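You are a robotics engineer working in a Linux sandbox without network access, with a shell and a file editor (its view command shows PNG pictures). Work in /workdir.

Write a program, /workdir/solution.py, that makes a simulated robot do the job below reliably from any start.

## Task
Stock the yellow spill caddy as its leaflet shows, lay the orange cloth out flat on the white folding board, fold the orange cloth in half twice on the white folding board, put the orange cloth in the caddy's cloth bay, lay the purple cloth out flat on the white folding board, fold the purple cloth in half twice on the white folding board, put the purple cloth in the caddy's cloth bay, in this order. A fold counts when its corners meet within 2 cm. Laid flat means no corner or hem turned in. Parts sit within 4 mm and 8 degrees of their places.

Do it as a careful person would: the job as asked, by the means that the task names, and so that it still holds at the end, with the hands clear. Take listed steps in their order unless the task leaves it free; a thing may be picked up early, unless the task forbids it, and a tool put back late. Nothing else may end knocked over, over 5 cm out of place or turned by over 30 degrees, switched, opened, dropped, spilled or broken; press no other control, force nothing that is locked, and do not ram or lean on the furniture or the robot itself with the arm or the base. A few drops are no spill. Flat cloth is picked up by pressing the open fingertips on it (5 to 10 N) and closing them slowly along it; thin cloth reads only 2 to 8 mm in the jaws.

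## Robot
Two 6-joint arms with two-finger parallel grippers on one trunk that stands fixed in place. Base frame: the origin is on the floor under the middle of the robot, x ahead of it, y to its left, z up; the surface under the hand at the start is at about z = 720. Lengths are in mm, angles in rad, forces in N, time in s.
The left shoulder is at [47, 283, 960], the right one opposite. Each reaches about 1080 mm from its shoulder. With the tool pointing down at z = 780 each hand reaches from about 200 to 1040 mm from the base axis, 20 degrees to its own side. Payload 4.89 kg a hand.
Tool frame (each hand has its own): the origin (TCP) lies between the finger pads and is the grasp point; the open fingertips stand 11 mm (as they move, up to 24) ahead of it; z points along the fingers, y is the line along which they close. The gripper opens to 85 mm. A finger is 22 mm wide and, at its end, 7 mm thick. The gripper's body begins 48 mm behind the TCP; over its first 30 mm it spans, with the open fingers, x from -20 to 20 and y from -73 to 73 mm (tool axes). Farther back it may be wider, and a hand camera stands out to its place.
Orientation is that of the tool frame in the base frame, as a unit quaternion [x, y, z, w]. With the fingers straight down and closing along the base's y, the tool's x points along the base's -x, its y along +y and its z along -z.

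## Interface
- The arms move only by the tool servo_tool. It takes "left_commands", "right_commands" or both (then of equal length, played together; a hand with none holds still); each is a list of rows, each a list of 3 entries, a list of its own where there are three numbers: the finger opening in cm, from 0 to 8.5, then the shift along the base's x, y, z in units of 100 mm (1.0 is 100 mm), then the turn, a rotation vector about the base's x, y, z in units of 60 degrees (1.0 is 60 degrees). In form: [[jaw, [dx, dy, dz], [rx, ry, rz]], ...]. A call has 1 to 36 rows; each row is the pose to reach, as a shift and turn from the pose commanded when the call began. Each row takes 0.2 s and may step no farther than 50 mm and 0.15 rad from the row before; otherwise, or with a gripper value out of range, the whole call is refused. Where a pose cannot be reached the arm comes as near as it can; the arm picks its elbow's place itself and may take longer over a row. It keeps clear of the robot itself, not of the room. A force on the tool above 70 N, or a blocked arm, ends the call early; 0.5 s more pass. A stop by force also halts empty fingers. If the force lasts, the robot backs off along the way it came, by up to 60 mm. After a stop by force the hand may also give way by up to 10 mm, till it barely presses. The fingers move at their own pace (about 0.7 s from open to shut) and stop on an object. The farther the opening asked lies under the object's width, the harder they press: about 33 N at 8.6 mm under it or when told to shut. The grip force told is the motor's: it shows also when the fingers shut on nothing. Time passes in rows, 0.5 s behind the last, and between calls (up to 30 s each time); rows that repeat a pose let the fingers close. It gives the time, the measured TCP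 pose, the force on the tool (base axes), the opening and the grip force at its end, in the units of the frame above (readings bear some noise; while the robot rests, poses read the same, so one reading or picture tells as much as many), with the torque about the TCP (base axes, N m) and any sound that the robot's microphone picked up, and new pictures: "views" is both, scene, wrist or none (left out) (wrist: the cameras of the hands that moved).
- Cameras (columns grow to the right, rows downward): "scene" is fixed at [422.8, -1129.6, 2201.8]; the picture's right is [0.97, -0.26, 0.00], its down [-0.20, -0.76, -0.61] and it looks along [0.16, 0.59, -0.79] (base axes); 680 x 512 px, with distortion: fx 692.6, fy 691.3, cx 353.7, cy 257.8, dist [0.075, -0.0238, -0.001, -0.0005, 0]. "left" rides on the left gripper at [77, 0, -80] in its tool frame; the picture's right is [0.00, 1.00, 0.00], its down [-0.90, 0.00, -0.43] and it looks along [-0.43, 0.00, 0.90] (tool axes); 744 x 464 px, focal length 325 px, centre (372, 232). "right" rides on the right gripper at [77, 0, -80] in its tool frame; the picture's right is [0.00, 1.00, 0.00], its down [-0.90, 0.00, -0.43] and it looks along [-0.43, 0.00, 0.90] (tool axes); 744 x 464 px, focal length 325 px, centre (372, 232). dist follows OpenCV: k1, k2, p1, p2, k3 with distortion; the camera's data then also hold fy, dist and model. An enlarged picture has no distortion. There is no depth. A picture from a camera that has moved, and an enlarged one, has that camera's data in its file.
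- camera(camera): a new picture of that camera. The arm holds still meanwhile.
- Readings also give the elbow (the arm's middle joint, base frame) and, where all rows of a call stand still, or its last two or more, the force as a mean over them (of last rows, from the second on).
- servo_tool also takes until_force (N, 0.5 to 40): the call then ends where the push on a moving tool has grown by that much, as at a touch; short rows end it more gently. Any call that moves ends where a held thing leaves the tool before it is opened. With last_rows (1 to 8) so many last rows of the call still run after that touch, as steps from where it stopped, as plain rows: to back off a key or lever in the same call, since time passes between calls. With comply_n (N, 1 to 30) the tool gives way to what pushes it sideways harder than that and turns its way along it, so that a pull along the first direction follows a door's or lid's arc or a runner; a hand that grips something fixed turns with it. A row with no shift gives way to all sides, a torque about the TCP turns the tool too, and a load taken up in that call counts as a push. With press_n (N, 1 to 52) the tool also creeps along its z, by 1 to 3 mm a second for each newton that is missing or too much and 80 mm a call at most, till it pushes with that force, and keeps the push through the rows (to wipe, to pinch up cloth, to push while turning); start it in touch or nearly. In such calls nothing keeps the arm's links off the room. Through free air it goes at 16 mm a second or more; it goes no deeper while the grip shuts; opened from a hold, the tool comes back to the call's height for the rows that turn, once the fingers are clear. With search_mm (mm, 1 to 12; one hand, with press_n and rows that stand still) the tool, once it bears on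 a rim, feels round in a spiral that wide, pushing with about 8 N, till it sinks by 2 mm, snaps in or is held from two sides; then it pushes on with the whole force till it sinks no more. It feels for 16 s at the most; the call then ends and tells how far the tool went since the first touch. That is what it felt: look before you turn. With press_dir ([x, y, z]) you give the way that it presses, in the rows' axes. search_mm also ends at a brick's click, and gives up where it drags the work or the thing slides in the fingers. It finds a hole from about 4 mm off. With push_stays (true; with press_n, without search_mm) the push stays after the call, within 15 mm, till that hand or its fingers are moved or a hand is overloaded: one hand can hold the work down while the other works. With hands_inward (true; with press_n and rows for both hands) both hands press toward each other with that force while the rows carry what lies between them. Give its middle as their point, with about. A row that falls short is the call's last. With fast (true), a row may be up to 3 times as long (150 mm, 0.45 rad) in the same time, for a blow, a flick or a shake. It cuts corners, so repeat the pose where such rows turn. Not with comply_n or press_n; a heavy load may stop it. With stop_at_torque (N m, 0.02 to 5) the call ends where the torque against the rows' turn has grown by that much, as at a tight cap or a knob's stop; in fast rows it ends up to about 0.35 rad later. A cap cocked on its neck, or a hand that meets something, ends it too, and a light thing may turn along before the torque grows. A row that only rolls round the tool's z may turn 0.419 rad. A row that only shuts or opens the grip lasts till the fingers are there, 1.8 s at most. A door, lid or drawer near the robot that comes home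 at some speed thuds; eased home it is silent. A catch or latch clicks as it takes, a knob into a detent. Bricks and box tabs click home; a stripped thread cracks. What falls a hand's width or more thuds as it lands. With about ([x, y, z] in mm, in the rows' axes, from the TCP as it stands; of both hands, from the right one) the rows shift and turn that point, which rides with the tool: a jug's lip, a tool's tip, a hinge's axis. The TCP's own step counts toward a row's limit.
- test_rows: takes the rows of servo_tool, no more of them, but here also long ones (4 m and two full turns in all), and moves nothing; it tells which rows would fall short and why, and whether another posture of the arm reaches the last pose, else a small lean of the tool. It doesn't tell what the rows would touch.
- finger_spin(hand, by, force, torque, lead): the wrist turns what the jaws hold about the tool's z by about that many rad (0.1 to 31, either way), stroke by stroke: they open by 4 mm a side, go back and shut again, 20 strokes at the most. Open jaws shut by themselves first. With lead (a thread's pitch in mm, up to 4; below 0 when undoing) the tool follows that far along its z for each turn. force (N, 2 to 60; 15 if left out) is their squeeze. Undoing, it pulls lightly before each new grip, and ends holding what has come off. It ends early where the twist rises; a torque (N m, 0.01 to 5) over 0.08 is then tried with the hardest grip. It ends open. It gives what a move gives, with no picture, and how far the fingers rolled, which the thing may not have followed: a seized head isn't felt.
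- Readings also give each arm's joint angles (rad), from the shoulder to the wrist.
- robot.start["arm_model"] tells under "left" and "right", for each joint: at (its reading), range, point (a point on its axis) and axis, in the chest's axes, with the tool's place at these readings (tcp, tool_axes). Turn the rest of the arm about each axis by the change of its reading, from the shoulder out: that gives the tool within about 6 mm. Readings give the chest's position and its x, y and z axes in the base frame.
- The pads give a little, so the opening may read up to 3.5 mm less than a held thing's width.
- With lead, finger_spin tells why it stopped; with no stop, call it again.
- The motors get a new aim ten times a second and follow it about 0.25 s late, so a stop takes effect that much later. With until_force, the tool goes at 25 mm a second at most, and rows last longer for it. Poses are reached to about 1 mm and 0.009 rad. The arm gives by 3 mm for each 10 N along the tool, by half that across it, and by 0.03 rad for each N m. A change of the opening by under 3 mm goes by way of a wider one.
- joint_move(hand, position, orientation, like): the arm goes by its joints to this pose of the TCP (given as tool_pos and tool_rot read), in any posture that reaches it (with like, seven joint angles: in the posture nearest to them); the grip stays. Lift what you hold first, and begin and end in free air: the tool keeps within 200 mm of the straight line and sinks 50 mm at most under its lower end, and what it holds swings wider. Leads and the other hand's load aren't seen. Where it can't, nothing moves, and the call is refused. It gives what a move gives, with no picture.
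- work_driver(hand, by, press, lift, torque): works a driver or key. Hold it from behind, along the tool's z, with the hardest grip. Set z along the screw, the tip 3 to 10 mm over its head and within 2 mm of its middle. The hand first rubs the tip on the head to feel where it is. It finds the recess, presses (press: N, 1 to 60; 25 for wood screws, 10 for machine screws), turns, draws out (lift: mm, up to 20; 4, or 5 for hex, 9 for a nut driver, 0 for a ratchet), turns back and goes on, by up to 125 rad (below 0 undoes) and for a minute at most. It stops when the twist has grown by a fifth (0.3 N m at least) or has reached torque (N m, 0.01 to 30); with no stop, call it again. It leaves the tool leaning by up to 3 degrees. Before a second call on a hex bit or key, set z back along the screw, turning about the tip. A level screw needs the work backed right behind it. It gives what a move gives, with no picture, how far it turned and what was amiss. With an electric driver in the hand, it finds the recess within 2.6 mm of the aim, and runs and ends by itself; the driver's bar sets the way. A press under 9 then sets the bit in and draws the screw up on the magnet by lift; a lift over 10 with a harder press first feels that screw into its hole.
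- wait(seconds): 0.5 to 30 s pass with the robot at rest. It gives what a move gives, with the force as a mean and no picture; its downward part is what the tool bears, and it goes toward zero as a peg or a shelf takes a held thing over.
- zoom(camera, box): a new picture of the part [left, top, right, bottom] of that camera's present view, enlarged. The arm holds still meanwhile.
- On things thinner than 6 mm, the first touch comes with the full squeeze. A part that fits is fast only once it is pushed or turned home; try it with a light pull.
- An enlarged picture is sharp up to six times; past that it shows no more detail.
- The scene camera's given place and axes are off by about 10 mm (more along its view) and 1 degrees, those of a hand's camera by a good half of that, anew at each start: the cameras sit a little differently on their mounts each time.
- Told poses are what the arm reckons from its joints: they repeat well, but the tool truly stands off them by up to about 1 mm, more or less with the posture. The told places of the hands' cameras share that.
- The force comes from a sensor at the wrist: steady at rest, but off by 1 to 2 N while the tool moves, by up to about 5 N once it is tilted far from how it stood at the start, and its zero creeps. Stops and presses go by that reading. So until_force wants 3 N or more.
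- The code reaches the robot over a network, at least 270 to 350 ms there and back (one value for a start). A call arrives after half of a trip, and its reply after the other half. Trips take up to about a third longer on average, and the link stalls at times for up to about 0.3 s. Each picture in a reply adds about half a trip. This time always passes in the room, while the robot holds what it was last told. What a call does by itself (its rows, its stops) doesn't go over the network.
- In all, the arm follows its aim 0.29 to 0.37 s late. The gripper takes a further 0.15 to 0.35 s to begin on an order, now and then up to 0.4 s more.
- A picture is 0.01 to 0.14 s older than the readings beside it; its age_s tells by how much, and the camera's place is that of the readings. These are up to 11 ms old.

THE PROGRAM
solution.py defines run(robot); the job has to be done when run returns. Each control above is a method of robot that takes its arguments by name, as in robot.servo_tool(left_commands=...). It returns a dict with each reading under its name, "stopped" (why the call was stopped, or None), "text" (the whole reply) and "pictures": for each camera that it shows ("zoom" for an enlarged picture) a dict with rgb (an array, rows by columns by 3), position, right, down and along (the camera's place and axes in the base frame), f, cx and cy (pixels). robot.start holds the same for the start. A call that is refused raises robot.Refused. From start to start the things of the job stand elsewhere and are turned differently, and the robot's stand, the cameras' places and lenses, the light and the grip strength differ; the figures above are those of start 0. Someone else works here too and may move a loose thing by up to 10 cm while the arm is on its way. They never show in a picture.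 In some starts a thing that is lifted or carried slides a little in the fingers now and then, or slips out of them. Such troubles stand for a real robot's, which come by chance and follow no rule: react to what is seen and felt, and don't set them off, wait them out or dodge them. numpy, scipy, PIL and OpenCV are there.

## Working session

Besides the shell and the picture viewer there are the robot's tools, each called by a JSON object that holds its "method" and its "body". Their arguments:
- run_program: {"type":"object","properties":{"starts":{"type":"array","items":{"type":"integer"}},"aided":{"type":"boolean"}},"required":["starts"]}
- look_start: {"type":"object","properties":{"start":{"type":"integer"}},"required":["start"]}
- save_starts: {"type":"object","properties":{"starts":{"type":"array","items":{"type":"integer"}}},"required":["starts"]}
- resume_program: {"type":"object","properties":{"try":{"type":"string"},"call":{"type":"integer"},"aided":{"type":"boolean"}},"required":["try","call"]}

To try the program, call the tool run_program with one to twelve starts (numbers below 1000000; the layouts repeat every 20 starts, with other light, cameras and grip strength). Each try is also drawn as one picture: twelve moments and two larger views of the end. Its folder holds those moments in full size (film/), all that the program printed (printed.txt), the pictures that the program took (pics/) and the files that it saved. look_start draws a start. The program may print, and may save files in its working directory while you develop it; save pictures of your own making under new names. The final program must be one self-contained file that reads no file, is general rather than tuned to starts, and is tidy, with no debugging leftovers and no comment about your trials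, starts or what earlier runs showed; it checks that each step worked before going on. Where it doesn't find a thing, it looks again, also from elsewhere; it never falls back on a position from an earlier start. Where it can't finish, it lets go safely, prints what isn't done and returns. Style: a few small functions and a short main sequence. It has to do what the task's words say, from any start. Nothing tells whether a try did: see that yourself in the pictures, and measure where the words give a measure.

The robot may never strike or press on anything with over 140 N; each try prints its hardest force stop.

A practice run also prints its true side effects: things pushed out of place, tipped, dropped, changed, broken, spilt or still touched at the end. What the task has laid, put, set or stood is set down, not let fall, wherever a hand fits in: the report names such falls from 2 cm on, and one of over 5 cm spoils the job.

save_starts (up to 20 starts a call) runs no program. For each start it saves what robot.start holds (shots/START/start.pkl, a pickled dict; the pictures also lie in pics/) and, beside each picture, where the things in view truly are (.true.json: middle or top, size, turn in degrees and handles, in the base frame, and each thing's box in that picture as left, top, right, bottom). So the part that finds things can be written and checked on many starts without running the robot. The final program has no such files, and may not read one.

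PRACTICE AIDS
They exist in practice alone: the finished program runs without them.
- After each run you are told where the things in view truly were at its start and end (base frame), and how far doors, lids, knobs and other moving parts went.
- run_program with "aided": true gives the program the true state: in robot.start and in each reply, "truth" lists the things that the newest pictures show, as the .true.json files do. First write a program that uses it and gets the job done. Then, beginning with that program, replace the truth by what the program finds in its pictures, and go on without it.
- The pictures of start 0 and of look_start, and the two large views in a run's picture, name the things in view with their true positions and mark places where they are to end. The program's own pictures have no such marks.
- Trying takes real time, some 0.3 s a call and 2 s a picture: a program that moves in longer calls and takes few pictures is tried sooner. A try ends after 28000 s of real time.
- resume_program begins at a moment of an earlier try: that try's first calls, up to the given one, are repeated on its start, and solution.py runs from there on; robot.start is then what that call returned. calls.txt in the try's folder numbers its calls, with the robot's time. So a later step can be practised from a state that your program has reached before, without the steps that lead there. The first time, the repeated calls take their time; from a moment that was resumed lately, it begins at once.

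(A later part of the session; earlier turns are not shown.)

```bash
cd /workdir && cat src/g_fold.py && cat src/dev.py && cat res.sh build.sh && cat tmp/t1.txt
```

```text
# ---------------------------------------------------------------- folding

OVERHANG = 19.0
BITE_DEPTH = 18.0
# A stage of the folding. Its presses tell where the hands slide it: how far behind its front edge, how far left, at what yaw.
Stage = namedtuple('Stage', 'length width thickness presses')
FLAT = Stage(278, 278, 3, {'left': (100, 95, -90), 'right': (100, -95, 90)})
STRIP = Stage(278, 140, 6, {'left': (220, 0, -180), 'right': (60, 0, 0)})
SQUARE = Stage(140, 140, 12, {'right': (70, 0, 0)})


def rectangle(outline, stage, front):
    """The corners, anticlockwise from the right end of the edge that faces front, if the outline fits the stage; else None."""
    corners = four_corners(outline)
    if corners is None:
        return None
    first = np.argmax([c.xy @ toward(front + 45) for c in corners])
    corners = corners[first:] + corners[:first]
    short = [stage.length, stage.width] * 2 - sides_of(corners)
    droop = 14 * (outline[:, 0].min() < TABLE_EDGE)
    print('   rectangle?', sides_of(corners), round(bulge(outline, corners), 1), round(area(outline) / stage.length / stage.width, 3))
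    fits = short.min() > -14 and short.max() < 20 + droop and bulge(outline, corners) < 20
    return np.array([c.xy for c in corners]) if fits else None


def slide(arms, stage, edge, facing, goal):
    """Slides the cloth under the pressing fingertips, till the middle of its front edge is at the goal and faces the robot."""
    def poses(xy, facing, z):
        lean = 15 * (stage is STRIP)
        return {h: tip_pose(xy + back * toward(facing) + left * toward(facing + 90), z, ori(facing + yaw, lean), 72)
                for h, (back, left, yaw) in stage.presses.items()}

    if 'left' not in stage.presses:
        make_way(arms, 'right')
    heights = [poses(edge, facing, z) for z in (SAFE_Z - 20, BOARD_Z + stage.thickness + 25, BOARD_Z + stage.thickness + 1)]
    arms.go({h: [pose[h] for pose in heights] for h in stage.presses})
    press = {'press_n': 3, 'press_dir': [0, 0, -1]}
    arms.go({h: (None, None, None) for h in stage.presses}, hold=2, **press)
    show(arms, '   press')
    middle, sunk = stage.length / 2, {h: arms.pos[h] - heights[-1][h][0] for h in stage.presses}
    start, end = np.r_[edge + middle * toward(facing), facing], np.r_[goal + [middle, 0], 0]
    way = [poses(state[:2] - middle * toward(state[2]), state[2], BOARD_Z + stage.thickness + 1)
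           for state in np.linspace(start, end, 2 + int(np.linalg.norm((end - start) * [1, 1, 2]) / 13))[1:]]
    arms.play({h: [(pose[h][0] + sunk[h] * UP, *pose[h][1:]) for pose in way + way[-1:]] for h in stage.presses}, **press)
    show(arms, '   slid')
    rise(arms, stage.presses)


def bring_to_edge(arms, cloth, board, stage, front):
    """Slides the cloth till the edge that now faces front hangs just over the table's edge; gives its corners."""
    near, lengths = board, stage.length
    for _ in range(5):
        corners = rectangle(find_cloth(arms, cloth, near)[1], stage, front)
        verdict('seen %d' % stage.thickness)
        if corners is None:
            raise Failed(f'the {cloth.name} has lost its shape')
        sides = corners[[1, 2]] - corners[[0, 3]]
        if corners[:, 0].min() > TABLE_EDGE:
            lengths = np.linalg.norm(sides, axis=1)[:, None]
        corners[[0, 3]] = corners[[1, 2]] - lengths * unit(sides.sum(axis=0))
        edge, goal = corners[[0, 3]].mean(axis=0), np.array([TABLE_EDGE - OVERHANG, board[1]])
        print('   front', corners[[0, 3]].ravel())
        if np.abs(corners[[0, 3], 0] - goal[0]).max() < 4 and abs(edge[1] - goal[1]) < 30:
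            return corners
        slide(arms, stage, edge, wrap(heading(corners[3] - corners[0]) - 90), goal)
        near, front = goal + [stage.length / 2, 0], 180
    raise Failed(f"the {cloth.name} could not be slid to the table's edge")


def bite_pose(xy, z, pitch, side, splay, jaw=0, facing=0):
    """The goal that puts the lower pad's tip there, the fingers pointing along facing and down by pitch, the camera on this side."""
    rot = Rot.from_euler('yz', [pitch - 90, facing], degrees=True) * ori(-90 * side, splay)
    return at(xy, z) + rot.apply([0, side * jaw / 2, -tip_length(jaw) - splay / 6]), rot, jaw


def holds(arms, hands):
    return min(arms.width(h) for h in hands) > 0.8


def bite(arms, places, splay):
    """Scoops up the overhanging edge and shuts on it, each hand at its (y, camera side); tells whether all have it."""
    def follow(*way, **options):
        arms.go({h: [bite_pose([TABLE_EDGE - out, y], TABLE_Z + z, pitch, side, splay, jaw) for out, z, pitch, jaw in way]
                 for h, (y, side) in places.items()}, **options)

    follow((20, 120, 70, 50), (55, 20, 32, 50), (35, -34, 22, 50), (3, -34, 22, 50), hold=1)
    follow((3, -24, 22, 50), (10, -15, 22, 50), (11, -7, 22, 50), (2.5, -2, 22, 50),
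           *((2.5, 0, 22, jaw) for jaw in (42, 34, 26, 18, 10, 0)), step=6, hold=2)
    squeeze(arms, places)
    show(arms, '   bitten')
    if not holds(arms, places):
        follow((2.5, -2, 22, 20), (45, -5, 25, 20), (45, 120, 70, 20), step=20)
    return arms.jaw['right'] == 0


def unbite(arms, places, splay, z, facing):
    """Opens over the cloth and strokes the flaps flat toward facing; places gives each hand its (place, camera side, yaw)."""
    arms.go({h: (None, None, 24) for h in places}, hold=3)
    arms.go({h: [tip_pose(xy + ahead * toward(facing), z + up, ori(yaw - 90 * side, splay), 24) for ahead, up in ((8, 1), (36, 1), (40, 70))]
             for h, (xy, side, yaw) in places.items()}, step=14)


def turn_over(arms, cloth, corners, stage):
    """Bites the front edge beside its corners and lays it on the back one; tells whether both hands kept it."""
    inset = {'left': corners[3] - [0, 19], 'right': corners[0] + [0, 19]}
    lying = {'left': corners[2], 'right': corners[1]}
    span, top, splay = inset['left'][1] - inset['right'][1], BOARD_Z + stage.thickness, 9 * (stage is STRIP)

    def landing(hand):
        return np.array([lying[hand][0] - BITE_DEPTH - 3, (lying['left'][1] + lying['right'][1] + SIDE[hand] * span) / 2])

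    def swing(*way, **options):
        arms.go({h: [bite_pose(landing(h) - [back, 0], top + z, pitch, SIDE[h], splay) for back, z, pitch in way] for h in HANDS}, **options)

    if not bite(arms, {h: (inset[h][1], SIDE[h]) for h in HANDS}, splay):
        return False
    arc = ((232, 25, 35), (195, 74, 55), (120, 112, 80), (75, 93, 92), (38, 56, 100))
    swing(*arc, step=22, hold=1)
    show(arms, '   swung')
    if holds(arms, HANDS):
        lying = {h: corner_near(arms.look(h), cloth, Corner(lying[h], -135 * SIDE[h], 90, 0), 30, top).xy for h in HANDS}
        swing((12, 27, 102), (0, 10, 102), step=14, hold=1)
        show(arms, '   landed')
        peek(arms, 'landed')
    if not holds(arms, HANDS):
        swing(*arc[::-1], (250, 8, 30), step=22)
        arms.go({h: [(None, None, 20), (arms.pos[h] + [-30, 0, 15], None, None)] for h in HANDS}, step=10)
        rise(arms, HANDS)
        return False
    unbite(arms, {h: (landing(h), SIDE[h], 0) for h in HANDS}, splay, top + stage.thickness, 0)
    return True


def fold(arms, cloth, board, stage, front):
    """Folds the edge that faces front onto the opposite one."""
    for _ in range(3):
        if turn_over(arms, cloth, bring_to_edge(arms, cloth, board, stage, front), stage):
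            print('   FOLDED')
            return
        front = 180
    raise Failed(f'the {cloth.name} keeps slipping from the fingers')


# ---------------------------------------------------------------- stowing

def in_bay(outline, caddy):
    offset = outline - caddy.place(0, BAY_ROW)
    return (np.abs(np.c_[offset @ toward(caddy.yaw), offset @ toward(caddy.yaw - 90)]) < BAY_HALF + 6).all()


def put_in_bay(arms, cloth, board, caddy, end):
    """Bites all layers of the folded cloth beside its corners, and trails it over the wall into the near (-1) or far (1) end of the bay."""
    def carry(*way, **options):
        arms.go({'right': [bite_pose(caddy.place(end * out, BAY_ROW + 12), z, pitch, 1, 0, 0, caddy.yaw) for out, z, pitch in way]}, **options)

    front = -90
    for _ in range(3):
        corners = bring_to_edge(arms, cloth, board, SQUARE, front)
        make_way(arms, 'right')
        y, front = corners[:, 1].mean() - 12, 180
        if bite(arms, {'right': (y, 1)}, 0):
            break
    else:
        raise Failed(f'the folded {cloth.name} could not be picked up')
    arms.go({'right': [bite_pose([TABLE_EDGE + x, y], z + DEBUG.get('over', 0) * (x > 80), pitch, 1, 0) for x, z, pitch in ((4, 750, 35), (45, 820, 55), (85, 878, 65))]}, step=25)
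    peek(arms, 'hang', 'right')
    if DEBUG.get('over'): carry((165, 878 + DEBUG['over'], 65 if end < 0 else 45), step=30)
    carry((165, 878, 65 if end < 0 else 45), step=30, hold=2)
    peek(arms, 'over', 'right')
    if not holds(arms, ['right']):
        raise Failed(f'the {cloth.name} slipped from the fingers')
    pitch = 90 - 12 * end
    carry((130, 845, (pitch + 45) / 2 if end > 0 else 90), (60, 780, pitch), (26, BAY_Z + 14, pitch), step=15, hold=1)
    show(arms, '   in bay'); peek(arms, 'in', 'right')
    unbite(arms, {'right': (caddy.place(end * 26, BAY_ROW + 12), 1, caddy.yaw)}, 0, BAY_Z + SQUARE.thickness + 2, caddy.yaw + 90 + 90 * end)
    rise(arms, ['right'])
import re


def show(A, tag=''):
    r = A.reply
    print(tag, 't=%.1f' % r['time'], *['%s %s F%s w%.1f g%.0f;' % (h[0], np.int32(np.round(r[h+'_tool_pos'])), np.int32(np.round(r[h+'_force'])), r[h+'_grip_width'], r[h+'_finger_force']) for h in HANDS if r[h+'_grip_width'] < 84], r['stopped'] or '')

np.set_printoptions(precision=1, suppress=True, linewidth=200)
_print = print
def print(*a, **k):
    with open('log.txt', 'a') as f:
        f.write(re.sub(r'(\.\d\d)\d+', r'\1', ' '.join(map(str, a)).replace('np.float64', '').replace('array', '')) + '\n')
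    if a and str(a[0]).startswith(('Not done', 'DONE')): _print(*a, **k)

_look = Arms.look
def _peek(self, hand, box=None):
    r = self.robot.camera(camera=hand) if box is None else self.robot.zoom(camera=hand, box=[int(b) for b in box])
    for t in r.get('truth', []):
        if t['name'] == DEBUG.get('cloth'):
            c = np.array(t['own_corners']); DEBUG['true'] = t
            d = np.linalg.norm(c[:, None] - c[None], axis=2)[np.triu_indices(4, 1)]
            if DEBUG.get('lastc') == c.tolist(): continue
            DEBUG['lastc'] = c.tolist()
            print('      true', c.astype(int).tolist(), 'open', t['lies_open'], 'top', t['top_z'], 'd', d.round().astype(int))
    return View(r['pictures'][hand if box is None else 'zoom'], self.mount[hand], self.gain[hand])
Arms.look = _peek

def verdict(tag):
    t = DEBUG.get('true')
    if t:
        c = np.array(t['own_corners']); d = np.linalg.norm(c[:, None] - c[None], axis=2)[np.triu_indices(4, 1)]
        print('==', tag, t['name'][:6], 'open', t['lies_open'], 'top', t['top_z'], np.sort(d).round().astype(int))

def peek(arms, tag, hand='left'):
    if DEBUG.get('cloth'):
        print('   peek', tag); arms.look(hand)
#!/bin/bash
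# res.sh calfile cloth_index < body
(echo; echo "def run(robot):"; echo "    arms = Arms(robot); board = np.array([785., 30]); cloth = CLOTHS[$2]; DEBUG['cloth'] = cloth.name"; cat tmp/$1; cat -) | ./build.sh
#!/bin/bash
# build.sh: sources + dev helpers + the run() given on stdin
cd /workdir; cat src/[a-y]_*.py src/dev.py - > solution.py; python3 -m py_compile solution.py
    try:
        DEBUG['over'] = 85
        fold(arms, cloth, board, FLAT, 180)
        fold(arms, cloth, board, STRIP, -90)
        put_in_bay(arms, cloth, board, Caddy(np.array([798., -406]), -12.), -1)
        find_cloth(arms, cloth, [750, -360])
    except (Failed, robot.Refused) as e:
        print('FAILED', e, arms.reply['text'])
```

```bash
cd /workdir && cat src/e_sight.py src/f_cloth.py
```

```text
# ---------------------------------------------------------------- seeing the cloths

CLOTH_SIZE = 280.0
ABOVE_FINGERS = np.array([-0.154, 0.0, 0.988])
# A colour belongs to the cloth if all rows of its tests weigh it above zero.
Cloth = namedtuple('Cloth', 'name tests')
CLOTHS = [Cloth('orange cloth', [(1, -1.6, 0), (1, 0, -1.6), (-0.1, 1, -0.8)]),
          Cloth('purple cloth', [(0, -1.3, 1), (1, -1, 0), (-0.9, 0, 1)])]
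# A point of the outline: the bearing into the cloth, the angle between its edges, and how much of its tip is missing.
Corner = namedtuple('Corner', 'xy inward angle blunt')


def cloth_outline(view, cloth, centre, half, z=BOARD_Z + 2, least=2500):
    """The outline of the cloth's largest patch, in steps of 1 mm and anticlockwise; None if none shows."""
    plan = Plan(view, centre, half, z, min(1.0, half / 160))
    rgb = cv2.GaussianBlur(plan.rgb, (0, 0), 1)
    mask = (rgb @ np.float32(cloth.tests).T).min(axis=2) > 0.004
    mask = cv2.morphologyEx(mask.astype(np.uint8), cv2.MORPH_CLOSE, disc(2))
    found = outlines(cv2.morphologyEx(mask, cv2.MORPH_OPEN, disc(1)))
    if not found or cv2.contourArea(found[0]) * plan.scale ** 2 < least:
        return None
    ring = gaussian_filter1d(plan.xy(found[0][::-1]), 1.2, axis=0, mode='wrap')
    way = np.r_[0, np.cumsum(np.linalg.norm(np.diff(ring, axis=0), axis=1))]
    return np.array([np.interp(np.arange(0, way[-1]), way, column) for column in ring.T]).T


def area(outline):
    return cv2.contourArea(np.float32(outline))


def middle_of(outline):
    m = cv2.moments(np.float32(outline)[:, None])
    return np.array([m['m10'], m['m01']]) / m['m00']


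def corners_of(outline, reach=26):
    """The outline's pointed places, anticlockwise."""
    ahead, behind = np.roll(outline, -reach, axis=0) - outline, np.roll(outline, reach, axis=0) - outline
    angles = (heading(behind.T) - heading(ahead.T)) % 360
    corners = []
    for i in np.flatnonzero((angles < 135) & (angles == minimum_filter1d(angles, 2 * reach, mode='wrap'))):
        edges = [outline[(i + way * np.arange(5, reach + 5)) % len(outline)] for way in (1, -1)]
        a, b = (unit(edge[-8:].mean(axis=0) - edge[:8].mean(axis=0)) for edge in edges)
        along = np.linalg.lstsq(np.c_[a, -b], edges[1].mean(axis=0) - edges[0].mean(axis=0), rcond=None)[0][0]
        tip = edges[0].mean(axis=0) + along * a
        blunt = np.linalg.norm(outline - tip, axis=1).min()
        corners.append(Corner(tip if blunt < 6 else outline[i], heading(a + b), (heading(b) - heading(a)) % 360, blunt))
    return corners


def enlarged(arms, hand, view, outline):
    """An enlarged picture of the part of the view that holds this outline."""
    pixels = view.pixel(np.insert(outline, 2, BOARD_Z, axis=1))
    return arms.look(hand, np.clip([*pixels.min(axis=0) - 12, *pixels.max(axis=0) + 12], 0, [744, 464] * 2))


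def find_cloth(arms, cloth, near):
    """A view of the cloth from above and its outline, looking at this place first and then all over the table."""
    for spot in (near, [800, 320], [800, -400], [800, 0]):
        for last in (False, False, True):
            hand = 'left' if spot[1] > -140 else 'right'
            make_way(arms, hand)
            view = look_at(arms, hand, at(spot, BOARD_Z), 540, 0, -5, ABOVE_FINGERS)
            outline = cloth_outline(view, cloth, [820, spot[1]], 400)
            if outline is None:
                break
            whole = view.shows(view.pixel(np.insert(outline, 2, BOARD_Z, axis=1))[:, None] + [[0, -4], [0, 4]]).all()
            if last or whole and abs(middle_of(outline)[1] - spot[1]) < 120:
                closer = enlarged(arms, hand, view, outline)
                sharp = cloth_outline(closer, cloth, middle_of(outline), np.ptp(outline, axis=0).max())
                return (view, outline) if sharp is None else (closer, sharp)
            spot = middle_of(outline)
    raise Failed(f'the {cloth.name} was not found')


def corner_near(view, cloth, corner, within, z=BOARD_Z + 2):
    """The outermost corner near this one that a view from close by shows; this one itself if only cloth shows there."""
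    outline = cloth_outline(view, cloth, corner.xy, within + 45, z, 400)
    if outline is None or np.linalg.norm(outline - corner.xy, axis=1).min() > within:
        raise Failed(f'the {cloth.name} is not where it should be')
    near = [c for c in corners_of(outline, 22) if np.linalg.norm(c.xy - corner.xy) < within and abs(wrap(c.inward - corner.inward)) < 50]
    print('   close look', corner.xy, [(c.xy, round(c.inward), round(c.angle), round(c.blunt, 1)) for c in near])
    return min(near, key=lambda c: c.xy @ toward(corner.inward), default=corner)


def doubt(view, outline, corner):
    """Under 1 for one of the cloth's own corners lying free; more if it is wide, blunt or crossed by a fold."""
    plan = Plan(view, corner.xy + 30 * toward(corner.inward), 40, BOARD_Z + 2)
    shade = cv2.GaussianBlur(np.log(plan.rgb.max(axis=2) + 0.03), (0, 0), 1.2)
    inside = cv2.fillPoly(np.zeros(shade.shape, np.uint8), [np.int32(plan.px(outline))], 1)
    depth = np.linalg.norm(plan.xy(np.indices(shade.shape).T) - corner.xy, axis=2)
    slope = np.abs(np.dstack(np.gradient(shade)[::-1]) @ toward(corner.inward))
    crease = np.sort(slope * cv2.erode(inside, disc(5)) * ramp(depth, 58, 22), axis=None)[-40]
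    return (max(corner.angle - 90, 0) / 15 + max(70 - corner.angle, 0) / 40
            + corner.blunt / 3.5 * ramp(corner.angle, 45, 80) + crease / 0.022)


def four_corners(outline):
    """The corners of a four-sided outline, anticlockwise from the near right one; None for another shape."""
    corners = corners_of(outline)
    if len(corners) < 4:
        return None
    corners = max(combinations(corners, 4), key=lambda four: area([c.xy for c in four]))
    first = np.argmin([c.xy @ toward(45) for c in corners])
    return corners[first:] + corners[:first]


def sides_of(corners):
    points = np.array([c.xy for c in corners])
    return np.linalg.norm(np.roll(points, -1, axis=0) - points, axis=1)


def bulge(outline, corners):
    """How far the outline strays from the straight lines between its corners."""
    polygon = np.float32([c.xy for c in corners])
    return max(abs(cv2.pointPolygonTest(polygon, tuple(p), True)) for p in outline[::4])


# ---------------------------------------------------------------- pinching cloth

BITE = 21.0
CORNER_JAW = 38.0
GATHER = 11.0
TAUT_SPAN = 220.0


def tip_pose(xy, z, rot, jaw):
    """The goal that puts the middle of the fingertips over xy and their lowest edge at z."""
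    slant = np.abs(rot.as_matrix()[2])
    return at(xy, z + 9 * slant[0] + (jaw / 2 + 5) * slant[1]) - rot.apply(tip_length(jaw) * UP), rot, jaw


def upright_enough(hand, xy, yaw, best=0):
    """The rotation at this yaw, leaning as nearly by best as may be, with which the hand reaches the place; or None."""
    rots = (ori(yaw, lean) for lean in sorted(range(-27, 34, 3), key=lambda lean: abs(lean - best)))
    return next((rot for rot in rots if all(in_reach(hand, *tip_pose(xy, z, rot, 0)[:2]) for z in (TABLE_Z, 800))), None)


def rub(arms, drifts, jaw, force):
    """Presses the fingertips on the cloth, and slowly brings the jaws to this opening while the hands drift."""
    arms.go({h: (None, None, None) for h in drifts}, hold=2, press_n=force)
    show(arms, '   press')
    shares = np.minimum(np.arange(1, 11) / 7, 1)
    arms.play({h: [(arms.pos[h] + at(share * np.asarray(drift), 0) + arms.rot[h].apply([0.15 * (row % 2), 0, 0]),
                    arms.rot[h], arms.jaw[h] + share * (jaw - arms.jaw[h])) for row, share in enumerate(shares)]
               for h, drift in drifts.items()}, press_n=force)
    show(arms, '   rubbed')


def squeeze(arms, hands):
    """Shuts once more those jaws that have stopped short of their full force."""
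    slack = [h for h in hands if arms.read(h, 'finger_force') < 18]
    if slack:
        arms.play({h: [(arms.pos[h], arms.rot[h], opening) for opening in (arms.width(h) + 3.2, 0)] for h in slack})


def pinch(arms, spots, jaw, z, force):
    """Pinches up the cloth; spots gives each hand its place, rotation and drift."""
    arms.go({h: [tip_pose(xy, z + rise, rot, jaw) for rise in (40, 3)] for h, (xy, rot, _) in spots.items()}, step=30)
    rub(arms, {h: spot[2] for h, spot in spots.items()}, 0, force)
    arms.go({h: (arms.pos[h] + 5 * UP, None, 0) for h in spots}, hold=2)
    squeeze(arms, spots)
    show(arms, '   pinched')


def rise(arms, hands):
    arms.go({h: (at(arms.pos[h], max(arms.pos[h][2], 810)), None, None) for h in hands}, step=25)


class Hold:
    """The hands that pinch a cloth, moved as one; facing is the bearing from them into the cloth."""

    def __init__(self, arms, hands, facing):
        tips = {h: arms.pos[h] + arms.rot[h].apply(tip_length(0) * UP) for h in hands}
        self.arms, self.facing, self.tilt = arms, facing, 0
        self.xy = np.mean(list(tips.values()), axis=0)[:2]
        self.height = min(tip[2] for tip in tips.values()) - BOARD_Z
        self.offset = {h: spin(-facing).apply(tips[h] - at(self.xy, 0))[:2] for h in hands}
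        self.rot = {h: spin(-facing) * arms.rot[h] for h in hands}
        self.check()

    def check(self):
        if min(self.arms.width(h) for h in self.rot) < 0.4:
            raise Failed('the cloth is not in the fingers')

    def pose(self, hand, x, y, facing, height, tilt):
        rot = Rot.from_euler('yz', [-tilt, facing], degrees=True) * self.rot[hand]
        return tip_pose([x, y] + spin(facing).apply(at(self.offset[hand], 0))[:2], BOARD_Z + height, rot, 0)

    def go(self, *stations, **options):
        """Moves through stations of (place, facing, height over the board, tilt of the tips toward the cloth)."""
        states = [np.r_[self.xy, self.facing, self.height, self.tilt]]
        for xy, facing, height, tilt in stations:
            turn = wrap(facing - states[-1][2])
            states += list(np.linspace(states[-1], [*xy, states[-1][2] + turn, height, tilt], 2 + int(abs(turn) / 20))[1:])
        self.xy, (self.facing, self.height, self.tilt) = states[-1][:2], states[-1][2:]
        touched = self.arms.go({h: [self.pose(h, *state) for state in states[1:]] for h in self.rot}, **options)
        show(self.arms, '   moved')
        if DEBUG.get('views'): [self.arms.look(h) for h in self.rot]
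        self.check()
        return touched

    def widen(self, span):
        """Moves the hands apart to this span, or till the cloth is taut between them."""
        self.offset = {h: span / 2 * unit(offset) for h, offset in self.offset.items()}
        if self.go((self.xy, self.facing, self.height, self.tilt), step=1.5, until_force=3):
            reached = Hold(self.arms, HANDS, self.facing).offset
            self.offset = {h: offset - 2 * unit(offset) for h, offset in reached.items()}


def bite_at(corner):
    return corner.xy + 1.4 * BITE * toward(corner.inward)


def pinch_corners(arms, cloth, corners, lean=0):
    """Pinches up a corner with each of these hands, the ridge along its diagonal, after a look from close by."""
    rots = {h: upright_enough(h, bite_at(c), c.inward, lean) for h, c in corners.items()}
    if any(rot is None for rot in rots.values()):
        raise Failed(f'a corner of the {cloth.name} is out of reach')
    arms.go({h: (at(arms.pos[h], max(arms.pos[h][2], SAFE_Z)), None, None) for h in corners})
    arms.go({h: [tip_pose(c.xy + ahead * toward(c.inward), z, rots[h], CORNER_JAW) for ahead, z in ((-lean, SAFE_Z), (25 - lean, 795))]
             for h, c in corners.items()}, hold=1)
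    corners = {h: c._replace(xy=corner_near(arms.look(h), cloth, c, 20).xy) for h, c in corners.items()}
    middle = np.mean([c.xy for c in corners.values()], axis=0)
    drifts = {h: GATHER * unit(middle - c.xy) if len(corners) == 2 else 3 * toward(c.inward) for h, c in corners.items()}
    pinch(arms, {h: (bite_at(c), rots[h], drifts[h]) for h, c in corners.items()}, CORNER_JAW, BOARD_Z + 2, 8)


def set_down(hold, xy):
    """Lands the held corners and lets go of them."""
    hold.go((xy, hold.facing, 5, min(hold.tilt, 0)), step=18)
    hold.arms.go({h: (None, None, 30) for h in hold.rot}, hold=3)


def stroke_out(arms, hands):
    """Flattens the ridges of two corners just let go, by drawing them outward under the opening fingertips."""
    inward = {h: unit(arms.rot[h].apply([-1, 0, 0]) * [1, 1, 0]) for h in hands}
    arms.go({h: (arms.pos[h] + 14 * inward[h] + 2 * UP, None, None) for h in hands})
    rub(arms, {h: -16 * inward[h] for h in hands}, 54, 3)
    rise(arms, hands)


# ---------------------------------------------------------------- laying a cloth flat

def on_board(outline, board):
    return np.abs(outline - board).max() < BOARD_SIZE / 2 + 5


def lies_flat(outline, board):
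    """Whether the cloth shows its full size, four whole corners and straight hems, square on the board."""
    corners = four_corners(outline)
    if corners is None:
        return False
    print('   flat?', round(area(outline) / CLOTH_SIZE ** 2, 3), sides_of(corners), round(bulge(outline, corners), 1),
          [(round(c.angle), round(c.blunt, 1)) for c in corners])
    return (area(outline) > 0.895 * CLOTH_SIZE ** 2 and sides_of(corners).min() > CLOTH_SIZE - 22
            and all(c.blunt < 6.5 and c.angle < 110 for c in corners) and bulge(outline, corners) < 20
            and on_board(outline, board) and abs(wrap(heading(corners[3].xy - corners[0].xy) - 90)) < 20)


def can_pinch(hand, corner):
    return (corner.xy[1] * SIDE[hand] > -215 and bite_at(corner)[0] > TABLE_EDGE + 12
            and upright_enough(hand, bite_at(corner), corner.inward) is not None)


def best_pair(outline, rated):
    """Of these (doubt, corner), the two that are likeliest the ends of the far or the near hem, and the way they face."""
    options = []
    for (left_doubt, left), (right_doubt, right) in permutations(rated, 2):
        hem, span = heading(left.xy - right.xy), np.linalg.norm(left.xy - right.xy)
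        turn = np.sign((middle_of(outline) - right.xy) @ toward(hem + 90))
        skew = max(abs(wrap(left.inward - hem - 135 * turn)), abs(wrap(right.inward - hem - 45 * turn)))
        if 130 < span < CLOTH_SIZE + 12 and abs(wrap(hem - 90)) < 55 and skew < 60 and can_pinch('left', left):
            pair = {'left': left, 'right': right}
            if within_grasp(pair) or can_pinch('left', right):
                options.append((left_doubt + right_doubt + skew / 40 - 0.5 * turn + (not within_grasp(pair)), pair, hem + 90 * turn))
    print('   pairs', [(round(c, 1), p['left'].xy.round(), p['right'].xy.round()) for c, p, _ in sorted(options, key=lambda o: o[0])[:3]])
    return min(options, key=lambda option: option[0], default=(None, None, None))[1:]


def within_grasp(pair):
    return all(can_pinch(h, pair[h]) for h in HANDS) and np.linalg.norm(pair['left'].xy - pair['right'].xy) > 190


def uncover(arms, hand, corner):
    """Pushes back the folds that lie on a corner, skimming over it with the shut fingertips."""
    rot = upright_enough(hand, bite_at(corner), corner.inward)
    way = ((0, SAFE_Z), (0, 760), (0, 727), (58, 728), (50, 790))
    arms.go({hand: [tip_pose(corner.xy + ahead * toward(corner.inward), z, rot, 12) for ahead, z in way]}, step=30)


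def fetch(arms, cloth, pair, board):
    """With the left hand, draws the right one of two corners away from the other and toward the board."""
    corner = pair['right']
    print('   FETCH')
    if DEBUG.get('uncover'): uncover(arms, 'left', corner)
    pinch_corners(arms, cloth, {'left': corner})
    hold = Hold(arms, ['left'], corner.inward)
    way = heading(pair['left'].xy - board + [110, 0])
    goal = pair['left'].xy - (CLOTH_SIZE - 35) * toward(way)
    hold.go((hold.xy, hold.facing, 25, 0), (goal, way + wrap(corner.inward - way) / 2, 25, 0), step=20)
    set_down(hold, goal)
    rise(arms, ['left'])


def spread(arms, cloth, pair, facing, board):
    """Holds the cloth taut by two corners and draws it onto the board: far corners over the table's edge, near ones toward it."""
    pinch_corners(arms, cloth, pair)
    hold, far = Hold(arms, HANDS, facing), abs(wrap(facing)) > 90
    print('   SPREAD', 'far' if far else 'near')
    hold.rot = {h: ori(45 * SIDE[h] * (1 if far else -1)) for h in HANDS}
    facing = 180 * far
    hold.go((hold.xy + 10 * toward(hold.facing), hold.facing, 70, 0), ((hold.xy + board) / 2 - [70, 0], facing, 220, 0),
            (board - [100, 0], facing, 320, 0))
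    hold.widen(TAUT_SPAN)
    way = (((-250, 290, 0), (-250, 120, 0), (-170, 70, 0), (90, 20, 0)) if far else
           ((170, 295, 25), (160, 265, 25), (50, 225, 18), (-115, 50, 0)))
    hold.go(*((board + [x, 0], facing, z, tilt) for x, z, tilt in way), step=28)
    set_down(hold, board + [112 if far else -170, 0])
    stroke_out(arms, HANDS)


def trail(hold, board):
    """Lays a cloth that one hand holds across the board, and lets go."""
    tilt = -22 if 'left' in hold.rot else -10
    hold.go((hold.xy, hold.facing, max(250, hold.height), 0), ((hold.xy + board + [-60, 170]) / 2, wrap(hold.facing) / 2 + 50, 330, 0),
            (board + [-60, 170], 100, 370, 0), (board + [-20, -60], 100, 70, tilt), step=30)
    set_down(hold, board + [0, -150])
    rise(hold.arms, list(hold.rot))


def drag(arms, cloth, rated, board):
    """Hangs the cloth by the likeliest of these (doubt, corner), so that its folds fall out, and trails it over the board."""
    options = [(doubted + 2 * (np.linalg.norm(corner.xy - board + [0, 170]) < 40) - SIDE[hand] * corner.xy[1] / 1000, hand, corner)
               for (doubted, corner), hand in product(rated, HANDS) if can_pinch(hand, corner)]
    if not options:
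        raise Failed(f'no corner of the {cloth.name} can be reached')
    _, hand, corner = min(options, key=lambda option: option[0])
    print('   DRAG', hand, corner)
    make_way(arms, hand)
    pinch_corners(arms, cloth, {hand: corner})
    trail(Hold(arms, [hand], corner.inward), board)


def sweep(arms, cloth, ends, board):
    """Takes a trailed cloth by both ends over the table's edge and back, so that a corner tucked under its side falls out."""
    print('   SWEEP')
    across = heading(ends['left'].xy - ends['right'].xy)
    pinch_corners(arms, cloth, {h: ends[h]._replace(inward=across + 90 + 90 * SIDE[h]) for h in HANDS})
    hold = Hold(arms, HANDS, across - 90)
    hold.go((hold.xy, hold.facing, 18, 0), ([TABLE_EDGE - 45, board[1] + 20], 0, 18, 0), step=24, hold=2)
    hold.go((board + [-60, 20], 0, 18, 0), (board + [40, 10], -18, 18, 0), step=24)
    set_down(hold, hold.xy)
    stroke_out(arms, HANDS)


def open_out(arms, cloth, view, outline, board, last_move, last_area):
    """Makes one move toward laying the cloth flat on the board, and gives that move."""
    rng = np.random.default_rng(int(arms.reply['time']))
    corners = corners_of(outline)
    rated = [(doubt(view, outline, corner) + rng.uniform(0, 0.4), corner) for corner in corners]
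    print('   rated', round(area(outline) / CLOTH_SIZE ** 2, 2), [(round(d, 1), c.xy.round()) for d, c in rated])
    stuck = last_move is spread and area(outline) < min(0.75 * CLOTH_SIZE ** 2, 1.08 * last_area)
    pair, facing = best_pair(outline, [r for r in rated if not stuck and r[0] < (1.8 if last_move is drag else 6)])
    ends = {h: max(corners, key=lambda c: SIDE[h] * c.xy[1], default=None) for h in HANDS}
    if pair is not None and within_grasp(pair):
        spread(arms, cloth, pair, facing, board)
        return spread
    if pair is not None and not (last_move is fetch and area(outline) < 1.08 * last_area):
        fetch(arms, cloth, pair, board)
        return fetch
    if last_move is drag and corners and ends['left'].xy[1] - ends['right'].xy[1] > 270 and within_grasp(ends):
        sweep(arms, cloth, ends, board)
        return sweep
    drag(arms, cloth, rated, board)
    return drag


def let_go(arms, board):
    """Ends a failed move: a cloth that still hangs from a hand is laid on the board, and the hands are parked; tells whether one did."""
    holding = [h for h in HANDS if arms.jaw[h] == 0 and arms.width(h) > 0.4 and (arms.pos[h][2] > 810 or arms.pos[h][0] < 600)][:1]
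    free = [h for h in HANDS if h not in holding]
    arms.go({h: (None, None, max(30, arms.jaw[h])) for h in free}, hold=2)
    park(arms, *free)
    for h in holding:
        trail(Hold(arms, [h], heading(arms.rot[h].apply([-1, 0, 0]))), board)
        park(arms, h)
    return bool(holding)
```

```bash
cd /workdir && cat src/b_calib.py src/c_parts.py
```

```text
# ---------------------------------------------------------------- board and calibration

def find_board(view):
    """Centre and corners of the white board, or None."""
    plan = Plan(view, view.point([372, 200], BOARD_Z), 400, BOARD_Z, 2.0)
    pale = plan.rgb.min(axis=2)
    mask = cv2.morphologyEx((pale > 0.68 * np.percentile(pale, 92)).astype(np.uint8), cv2.MORPH_OPEN, disc(16))
    for outline in outlines(mask):
        rect = cv2.minAreaRect(plan.xy(outline).astype(np.float32))
        if np.abs(np.array(rect[1]) - BOARD_SIZE).max() < 25:
            return np.array(rect[0]), cv2.boxPoints(rect)
    return None


def find_dot(view, near):
    """Pixel of the board's screw head near this place, or None."""
    plan = Plan(view, near, 26, BOARD_Z, 0.5)
    grey = cv2.GaussianBlur(plan.rgb.mean(axis=2), (0, 0), 1)
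    around = cv2.morphologyEx(grey, cv2.MORPH_CLOSE, disc(13))
    dark = 1 - grey / (around + 1e-3)
    for outline in outlines((dark > 0.17) & (around > 0.6 * np.percentile(grey, 80))):
        middle, radius = cv2.minEnclosingCircle(outline)
        if 5 < radius < 10.5 and cv2.contourArea(outline) > 2.1 * radius ** 2:
            weight = dark * cv2.circle(np.zeros_like(dark), np.int32(np.round(middle)), int(radius + 3), 1, -1)
            m = cv2.moments(np.maximum(weight - 0.06, 0))
            return view.pixel(at(plan.xy([m['m10'] / m['m00'], m['m01'] / m['m00']]), BOARD_Z))
    return None


def fit_mount(views, dots):
    """The mount error that makes all views agree on the board's four screw heads, or None."""
    seen = [(view.picture, i, find_dot(view, dot)) for view in views for i, dot in enumerate(dots)]
    seen = [s for s in seen if s[2] is not None]
    middle = dots.mean(axis=0)
    bearings = heading(dots[0] - middle) + 90 * np.round((heading((dots - middle).T) - heading(dots[0] - middle)) / 90)

    def misses(p):
        places = p[6:9] + [at(DOT_RADIUS * toward(b + p[9]), 0) for b in bearings]
        errors = [View(picture, p[:6]).pixel(places[i]) - pixel for picture, i, pixel in seen]
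        return np.r_[np.ravel(errors), p[:3] / 40, p[3:6] / 3, (p[8] - BOARD_Z) / 2]

    fit = least_squares(misses, np.r_[np.zeros(6), middle, BOARD_Z, 0], loss='soft_l1', f_scale=0.4)
    fit = least_squares(misses, fit.x, loss='cauchy', f_scale=0.4)
    return fit.x[:6] if (np.abs(fit.fun[:-7]) < 0.8).sum() >= 20 else None


def calibrate(arms, hand):
    """Finds the board, and from it the hand camera's mount error and colour cast; gives the board's centre."""
    side = SIDE[hand]
    for spot in ([780, 0], [780, 150 * side], [700, -100 * side], [860, 0]):
        views = [look_at(arms, hand, at(spot, TABLE_Z), 390, -15 * side, -10)]
        board = find_board(views[0])
        if board is None:
            continue
        centre, corners = board
        for yaw, lean in ((-60, 8), (-110, -5), (-20, 20), (35, -10)):
            views.append(look_at(arms, hand, at(centre, BOARD_Z), 350, yaw * side, lean))
        mount = fit_mount(views, centre + 0.93 * (corners - centre))
        if mount is not None:
            arms.mount[hand] = mount
            white = np.median(Plan(views[0], centre, 120, BOARD_Z, 4).rgb.reshape(-1, 3), axis=0)
            arms.gain[hand] = 0.8 / white
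            park(arms, hand)
            return find_board(View(views[0].picture, mount))[0]
    raise Failed('the folding board was not found')


# ---------------------------------------------------------------- finding the caddy and the tubes

CADDY_TOP = 750.0
BAY_Z = 724.0
CADDY_HALF = np.array([165.0, 122.0])
BAY_HALF = np.array([160.0, 86.0])
HOLE_ROW = 88.0
BAY_ROW = -31.0
CAP_HEIGHT = 15.0
LABEL_HALF_ANGLE = 74.0
# In the leaflet's order; hole is the place of its hole along the caddy, shades its range of brightness.
Tube = namedtuple('Tube', 'name radius height hole hue shades')
TUBES = [Tube('granule shaker', 23.5, 105, 130.5, 115, (0.08, 1.2)),
         Tube('degreaser bottle', 19.0, 95, 63.7, 228, (0.1, 1.2)),
         Tube('glove tube', 16.0, 85, 4.0, 178, (0.1, 1.2)),
         Tube('waste bag tube', 13.0, 85, -50.0, None, (-0.1, 0.21)),
         Tube('test strip tube', 10.5, 70, -97.7, 0, (0.14, 1.2)),
         Tube('bag tie tube', 8.5, 75, -140.7, None, (0.13, 0.64))]


class Caddy(namedtuple('Caddy', 'centre yaw')):
    """Pose of the caddy; yaw points along the holes toward the largest."""

    def place(self, along, across):
        return self.centre + along * toward(self.yaw) + across * toward(self.yaw - 90)


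def slopes(image, soft, blur=1.0):
    """Two channels of unit arrows toward the brighter side, shorter where the slope is under soft."""
    smooth = cv2.GaussianBlur(image.astype(np.float32), (0, 0), blur)
    arrows = np.dstack(np.gradient(smooth)[::-1])
    return arrows / np.sqrt((arrows ** 2).sum(axis=2, keepdims=True) + np.float32(soft ** 2))


def match(arrows, shape):
    """For each pixel, how well (up to 1) the arrows fit the edges of a bright shape centred there."""
    edges = np.dstack(np.gradient(cv2.GaussianBlur(shape.astype(np.float32), (0, 0), 0.6))[::-1])
    edges /= np.linalg.norm(edges, axis=2).sum()
    return sum(cv2.filter2D(arrows[..., i], -1, edges[..., i], borderType=cv2.BORDER_CONSTANT) for i in (0, 1))


def round_shape(radius):
    steps = np.arange(-int(radius) - 4, int(radius) + 5)
    return np.clip(radius + 0.5 - np.hypot(*np.meshgrid(steps, steps)), 0, 1)


def peak(score):
    """Value and sub-pixel place (column, row) of the highest score."""
    row, col = np.unravel_index(score[1:-1, 1:-1].argmax(), np.subtract(score.shape, 2))
    patch = score[row:row + 3, col:col + 3]
    shift = [(a - c) / (2 * min(a - 2 * b + c, -1e-9)) for a, b, c in (patch[1], patch[:, 1])]
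    return float(patch[1, 1]), np.array([col + 1, row + 1]) + np.clip(shift, -0.5, 0.5)


def yellowness(rgb):
    return np.maximum(np.minimum(rgb[..., 0], 1.5 * rgb[..., 1]) - rgb[..., 2], 0)


def colour_likeness(rgb, hue, shades):
    """From 0 to 1: how like this hue (None for black, grey and white) and range of brightness."""
    bright = rgb.max(axis=-1)
    like = ramp(bright, shades[0] - 0.04, shades[0] + 0.04) * ramp(bright, shades[1] + 0.04, shades[1] - 0.04)
    if hue is None:
        greenish = (rgb[..., 1] - rgb[..., 0]) / (bright + 0.15)
        return like * ramp(greenish, 0.11, 0.06) * ramp(np.ptp(rgb, axis=-1) / (bright + 0.15), 0.4, 0.28)
    hsv = cv2.cvtColor(rgb.astype(np.float32), cv2.COLOR_RGB2HSV)
    return like * ramp(hsv[..., 1], 0.32, 0.5) * ramp(np.abs(wrap(hsv[..., 0] - hue)), 35, 23)


def caddy_shape(yaw, scale):
    """The caddy's top face as a plan shows it."""
    steps = np.arange(-int(212 / scale), int(212 / scale) + 1) * scale
    grid = np.dstack(np.meshgrid(steps, steps))
    along, across = grid @ toward(yaw), grid @ toward(yaw - 90)
    depth = np.minimum(CADDY_HALF[0] - np.abs(along), CADDY_HALF[1] - np.abs(across))
    depth = np.minimum(depth, np.maximum(np.abs(along) - BAY_HALF[0], np.abs(across - BAY_ROW) - BAY_HALF[1]))
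    for tube in TUBES:
        depth = np.minimum(depth, np.hypot(along - tube.hole, across - HOLE_ROW) - tube.radius - 1.5)
    return np.clip(depth / scale + 0.5, 0, 1)


def find_caddy(view, caddy, spread=180, least=0.4):
    """The caddy's pose, turned from the given one by spread at most, or None."""
    for scale, half, turns in ((3.0, 330, np.arange(-spread, spread + 1, 3)), (1.5, 225, np.arange(-2, 2.1, 0.4))):
        plan = Plan(view, caddy.centre, half, CADDY_TOP, scale)
        arrows = slopes(yellowness(plan.rgb), 0.015, 0.7)
        score, spot, yaw = max(((*peak(match(arrows, caddy_shape(yaw, scale))), yaw) for yaw in caddy.yaw + turns),
                               key=lambda found: found[0])
        caddy = Caddy(plan.xy(spot), yaw)
    DEBUG['caddy'] = score
    return caddy if score > least else None


def find_hole(view, tube, near):
    """Centre of the tube's empty hole, if it shows within a few mm of this place; else None."""
    plan = Plan(view, near, tube.radius + 12, CADDY_TOP - 1.5, 0.4)
    score, spot = peak(-match(slopes(yellowness(plan.rgb), 0.012, 1.5), round_shape((tube.radius + 1.2) / 0.4)))
    DEBUG['hole'] = score
    return plan.xy(spot) if score > 0.5 and np.linalg.norm(plan.xy(spot) - near) < 6 else None


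def tube_wall(view, tube, xy, bearings, heights):
    """The tube's wall unrolled: a row a height, a column a bearing."""
    angle, z = np.meshgrid(np.radians(bearings), heights)
    return view.sample(np.dstack([xy[0] + tube.radius * np.cos(angle), xy[1] + tube.radius * np.sin(angle), z]))


def find_tube(view, tube, near, half, foot=TABLE_Z):
    """Where the tube stands upright within half of this place, or None."""
    scale = 0.5 if half < 80 else 1.0
    plan = Plan(view, near, half + tube.radius, foot + tube.height, scale)
    pale = plan.rgb.min(axis=2)
    inner = round_shape(0.8 * tube.radius / scale)
    white = cv2.filter2D(np.clip(pale / 0.55, 0, 1), -1, inner / inner.sum())
    scores = match(slopes(pale, 0.012 * scale, 0.7 / scale), round_shape((tube.radius - 0.8) / scale)) * white ** 2
    found = []
    for _ in range(3):
        score, spot = peak(scores)
        xy = plan.xy(spot)
        cv2.circle(scores, np.int32(spot), int(tube.radius / scale), 0, -1)
        wall = tube_wall(view, tube, xy, heading(view.centre[:2] - xy) + np.arange(-30, 31, 10),
                         foot + tube.height - CAP_HEIGHT - np.arange(3, 9))
        found.append((score - 0.3 + 0.3 * colour_likeness(wall, tube.hue, tube.shades).mean(), xy))
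    DEBUG['tube'] = found
    score, xy = max(found, key=lambda f: f[0])
    return xy if score > 0.55 else None


def find_label(view, tube, xy, foot):
    """The bearing that the tube's label faces."""
    bearings = heading(view.centre[:2] - xy) + np.arange(-62, 63)
    rows = tube_wall(view, tube, xy, bearings, foot + np.arange(35, tube.height - 26, 0.5))
    pale = cv2.GaussianBlur(np.percentile(rows.min(axis=2), 80, axis=0)[None], (0, 0), 2)[0]
    rise = np.log((pale[12:] + 0.1) / (pale[:-12] + 0.1))
    edge = np.abs(rise).argmax()
    DEBUG['label'] = rise[edge]
    if abs(rise[edge]) < 0.2:
        return bearings[62] + (0 if pale.mean() > 0.3 else 180)
    return bearings[edge + 6] + np.sign(rise[edge]) * LABEL_HALF_ANGLE


def likeness(view, tube):
    """For each pixel: how like the tube's body it is, how like its cap, either, and whether it shows."""
    rgb = cv2.GaussianBlur(view.picture['rgb'] * view.gain / 255, (0, 0), 0.7)
    body = colour_likeness(rgb, tube.hue, tube.shades)
    cap = colour_likeness(rgb, None, (0.4, 2)) * (1 - 0.6 * body)
    shown = view.shows(np.dstack(np.meshgrid(np.arange(rgb.shape[1]), np.arange(rgb.shape[0]))))
    maps = np.dstack([body, cap, np.maximum(body, cap)]) - 0.5
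    return cv2.GaussianBlur(maps * shown[..., None], (0, 0), 1)


def tube_ends(tube, guesses):
    """Foot and axis for rows of (x, y of the middle, lowest z, bearing, rise)."""
    bearing, rise = np.radians(guesses[:, 3:].T)
    axis = np.c_[np.cos(bearing) * np.cos(rise), np.sin(bearing) * np.cos(rise), np.sin(rise)]
    z = guesses[:, 2] + tube.radius * np.abs(np.cos(rise)) + tube.height / 2 * np.abs(np.sin(rise))
    return np.c_[guesses[:, :2], z] - axis * tube.height / 2, axis


def pose_scores(view, maps, tube, guesses):
    """How well each guess puts the tube's colours inside its outline and other colours outside."""
    foot, axis = tube_ends(tube, guesses)
    sight = view.centre - foot - axis * tube.height / 2
    side = np.cross(axis, sight)
    side /= np.linalg.norm(side, axis=1, keepdims=True)
    front = np.cross(side, axis)
    rim = front * np.sign((axis * sight).sum(axis=1, keepdims=True))
    r, h = tube.radius, tube.height

    def fit(points, kind):
        col, row = np.round(view.pixel(points)).astype(int).T
        return maps[row.clip(0, maps.shape[0] - 1), col.clip(0, maps.shape[1] - 1), kind]

    total = 0
    stations = [(2, 0), (14, 0), (28, 0), (h / 2, 2), (h - 23, 0), (h - 18, 0), (h - 12, 1), (h - 3, 1)]
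    for along, kind in stations:
        middle = foot + axis * along
        total += sum(fit(middle + r * (s * side + np.sqrt(1 - s * s) * front), kind) for s in (-0.8, 0, 0.8))
        total -= sum(fit(middle + (r + 2.5) * s * side, kind % 2) for s in (-1, 1))
    total -= 3 * fit(foot - 2.5 * axis + (r + 1) * rim, 0) + 3 * fit(foot + (h + 2.5) * axis - (r + 1) * rim, 1)
    total += 3 * fit(foot + (h - 1) * axis - (r - 2) * rim * (rim * front).sum(axis=1, keepdims=True).clip(0), 1)
    return total / 24.5


def fit_tube(views, tube, near, spread):
    """The score (up to 1) and the row (see tube_ends) that best explain the views, however the tube lies."""
    rng = np.random.default_rng(0)
    maps = [likeness(view, tube) for view in views]

    def scores(guesses):
        guesses[:, 2] = guesses[:, 2].clip(TABLE_Z, CADDY_TOP)
        guesses[:, 4] = guesses[:, 4].clip(-90, 90)
        return np.mean([pose_scores(v, m, tube, guesses) for v, m in zip(views, maps)], axis=0)

    count = 60000
    guesses = np.c_[near[:2] + rng.uniform(-spread, spread, (count, 2)),
                    rng.choice([TABLE_Z, BAY_Z, CADDY_TOP], count, p=[0.45, 0.45, 0.1]),
                    rng.uniform(-180, 180, count), rng.choice([-30, 0, 0, 0, 0, 25, 50, 90], count)]
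    guesses = guesses[np.argsort(-scores(guesses))[:60]]
    for size in np.geomspace(1, 0.04, 36):
        tries = guesses[:, None] + rng.normal(size=(len(guesses), 60, 5)) * size * [8, 8, 5, 25, 20]
        tries[:, 0] = guesses
        marks = scores(tries.reshape(-1, 5)).reshape(len(guesses), -1)
        guesses = tries[np.arange(len(guesses)), marks.argmax(axis=1)]
    return marks.max(), guesses[marks.max(axis=1).argmax()]
DEBUG = {}
```

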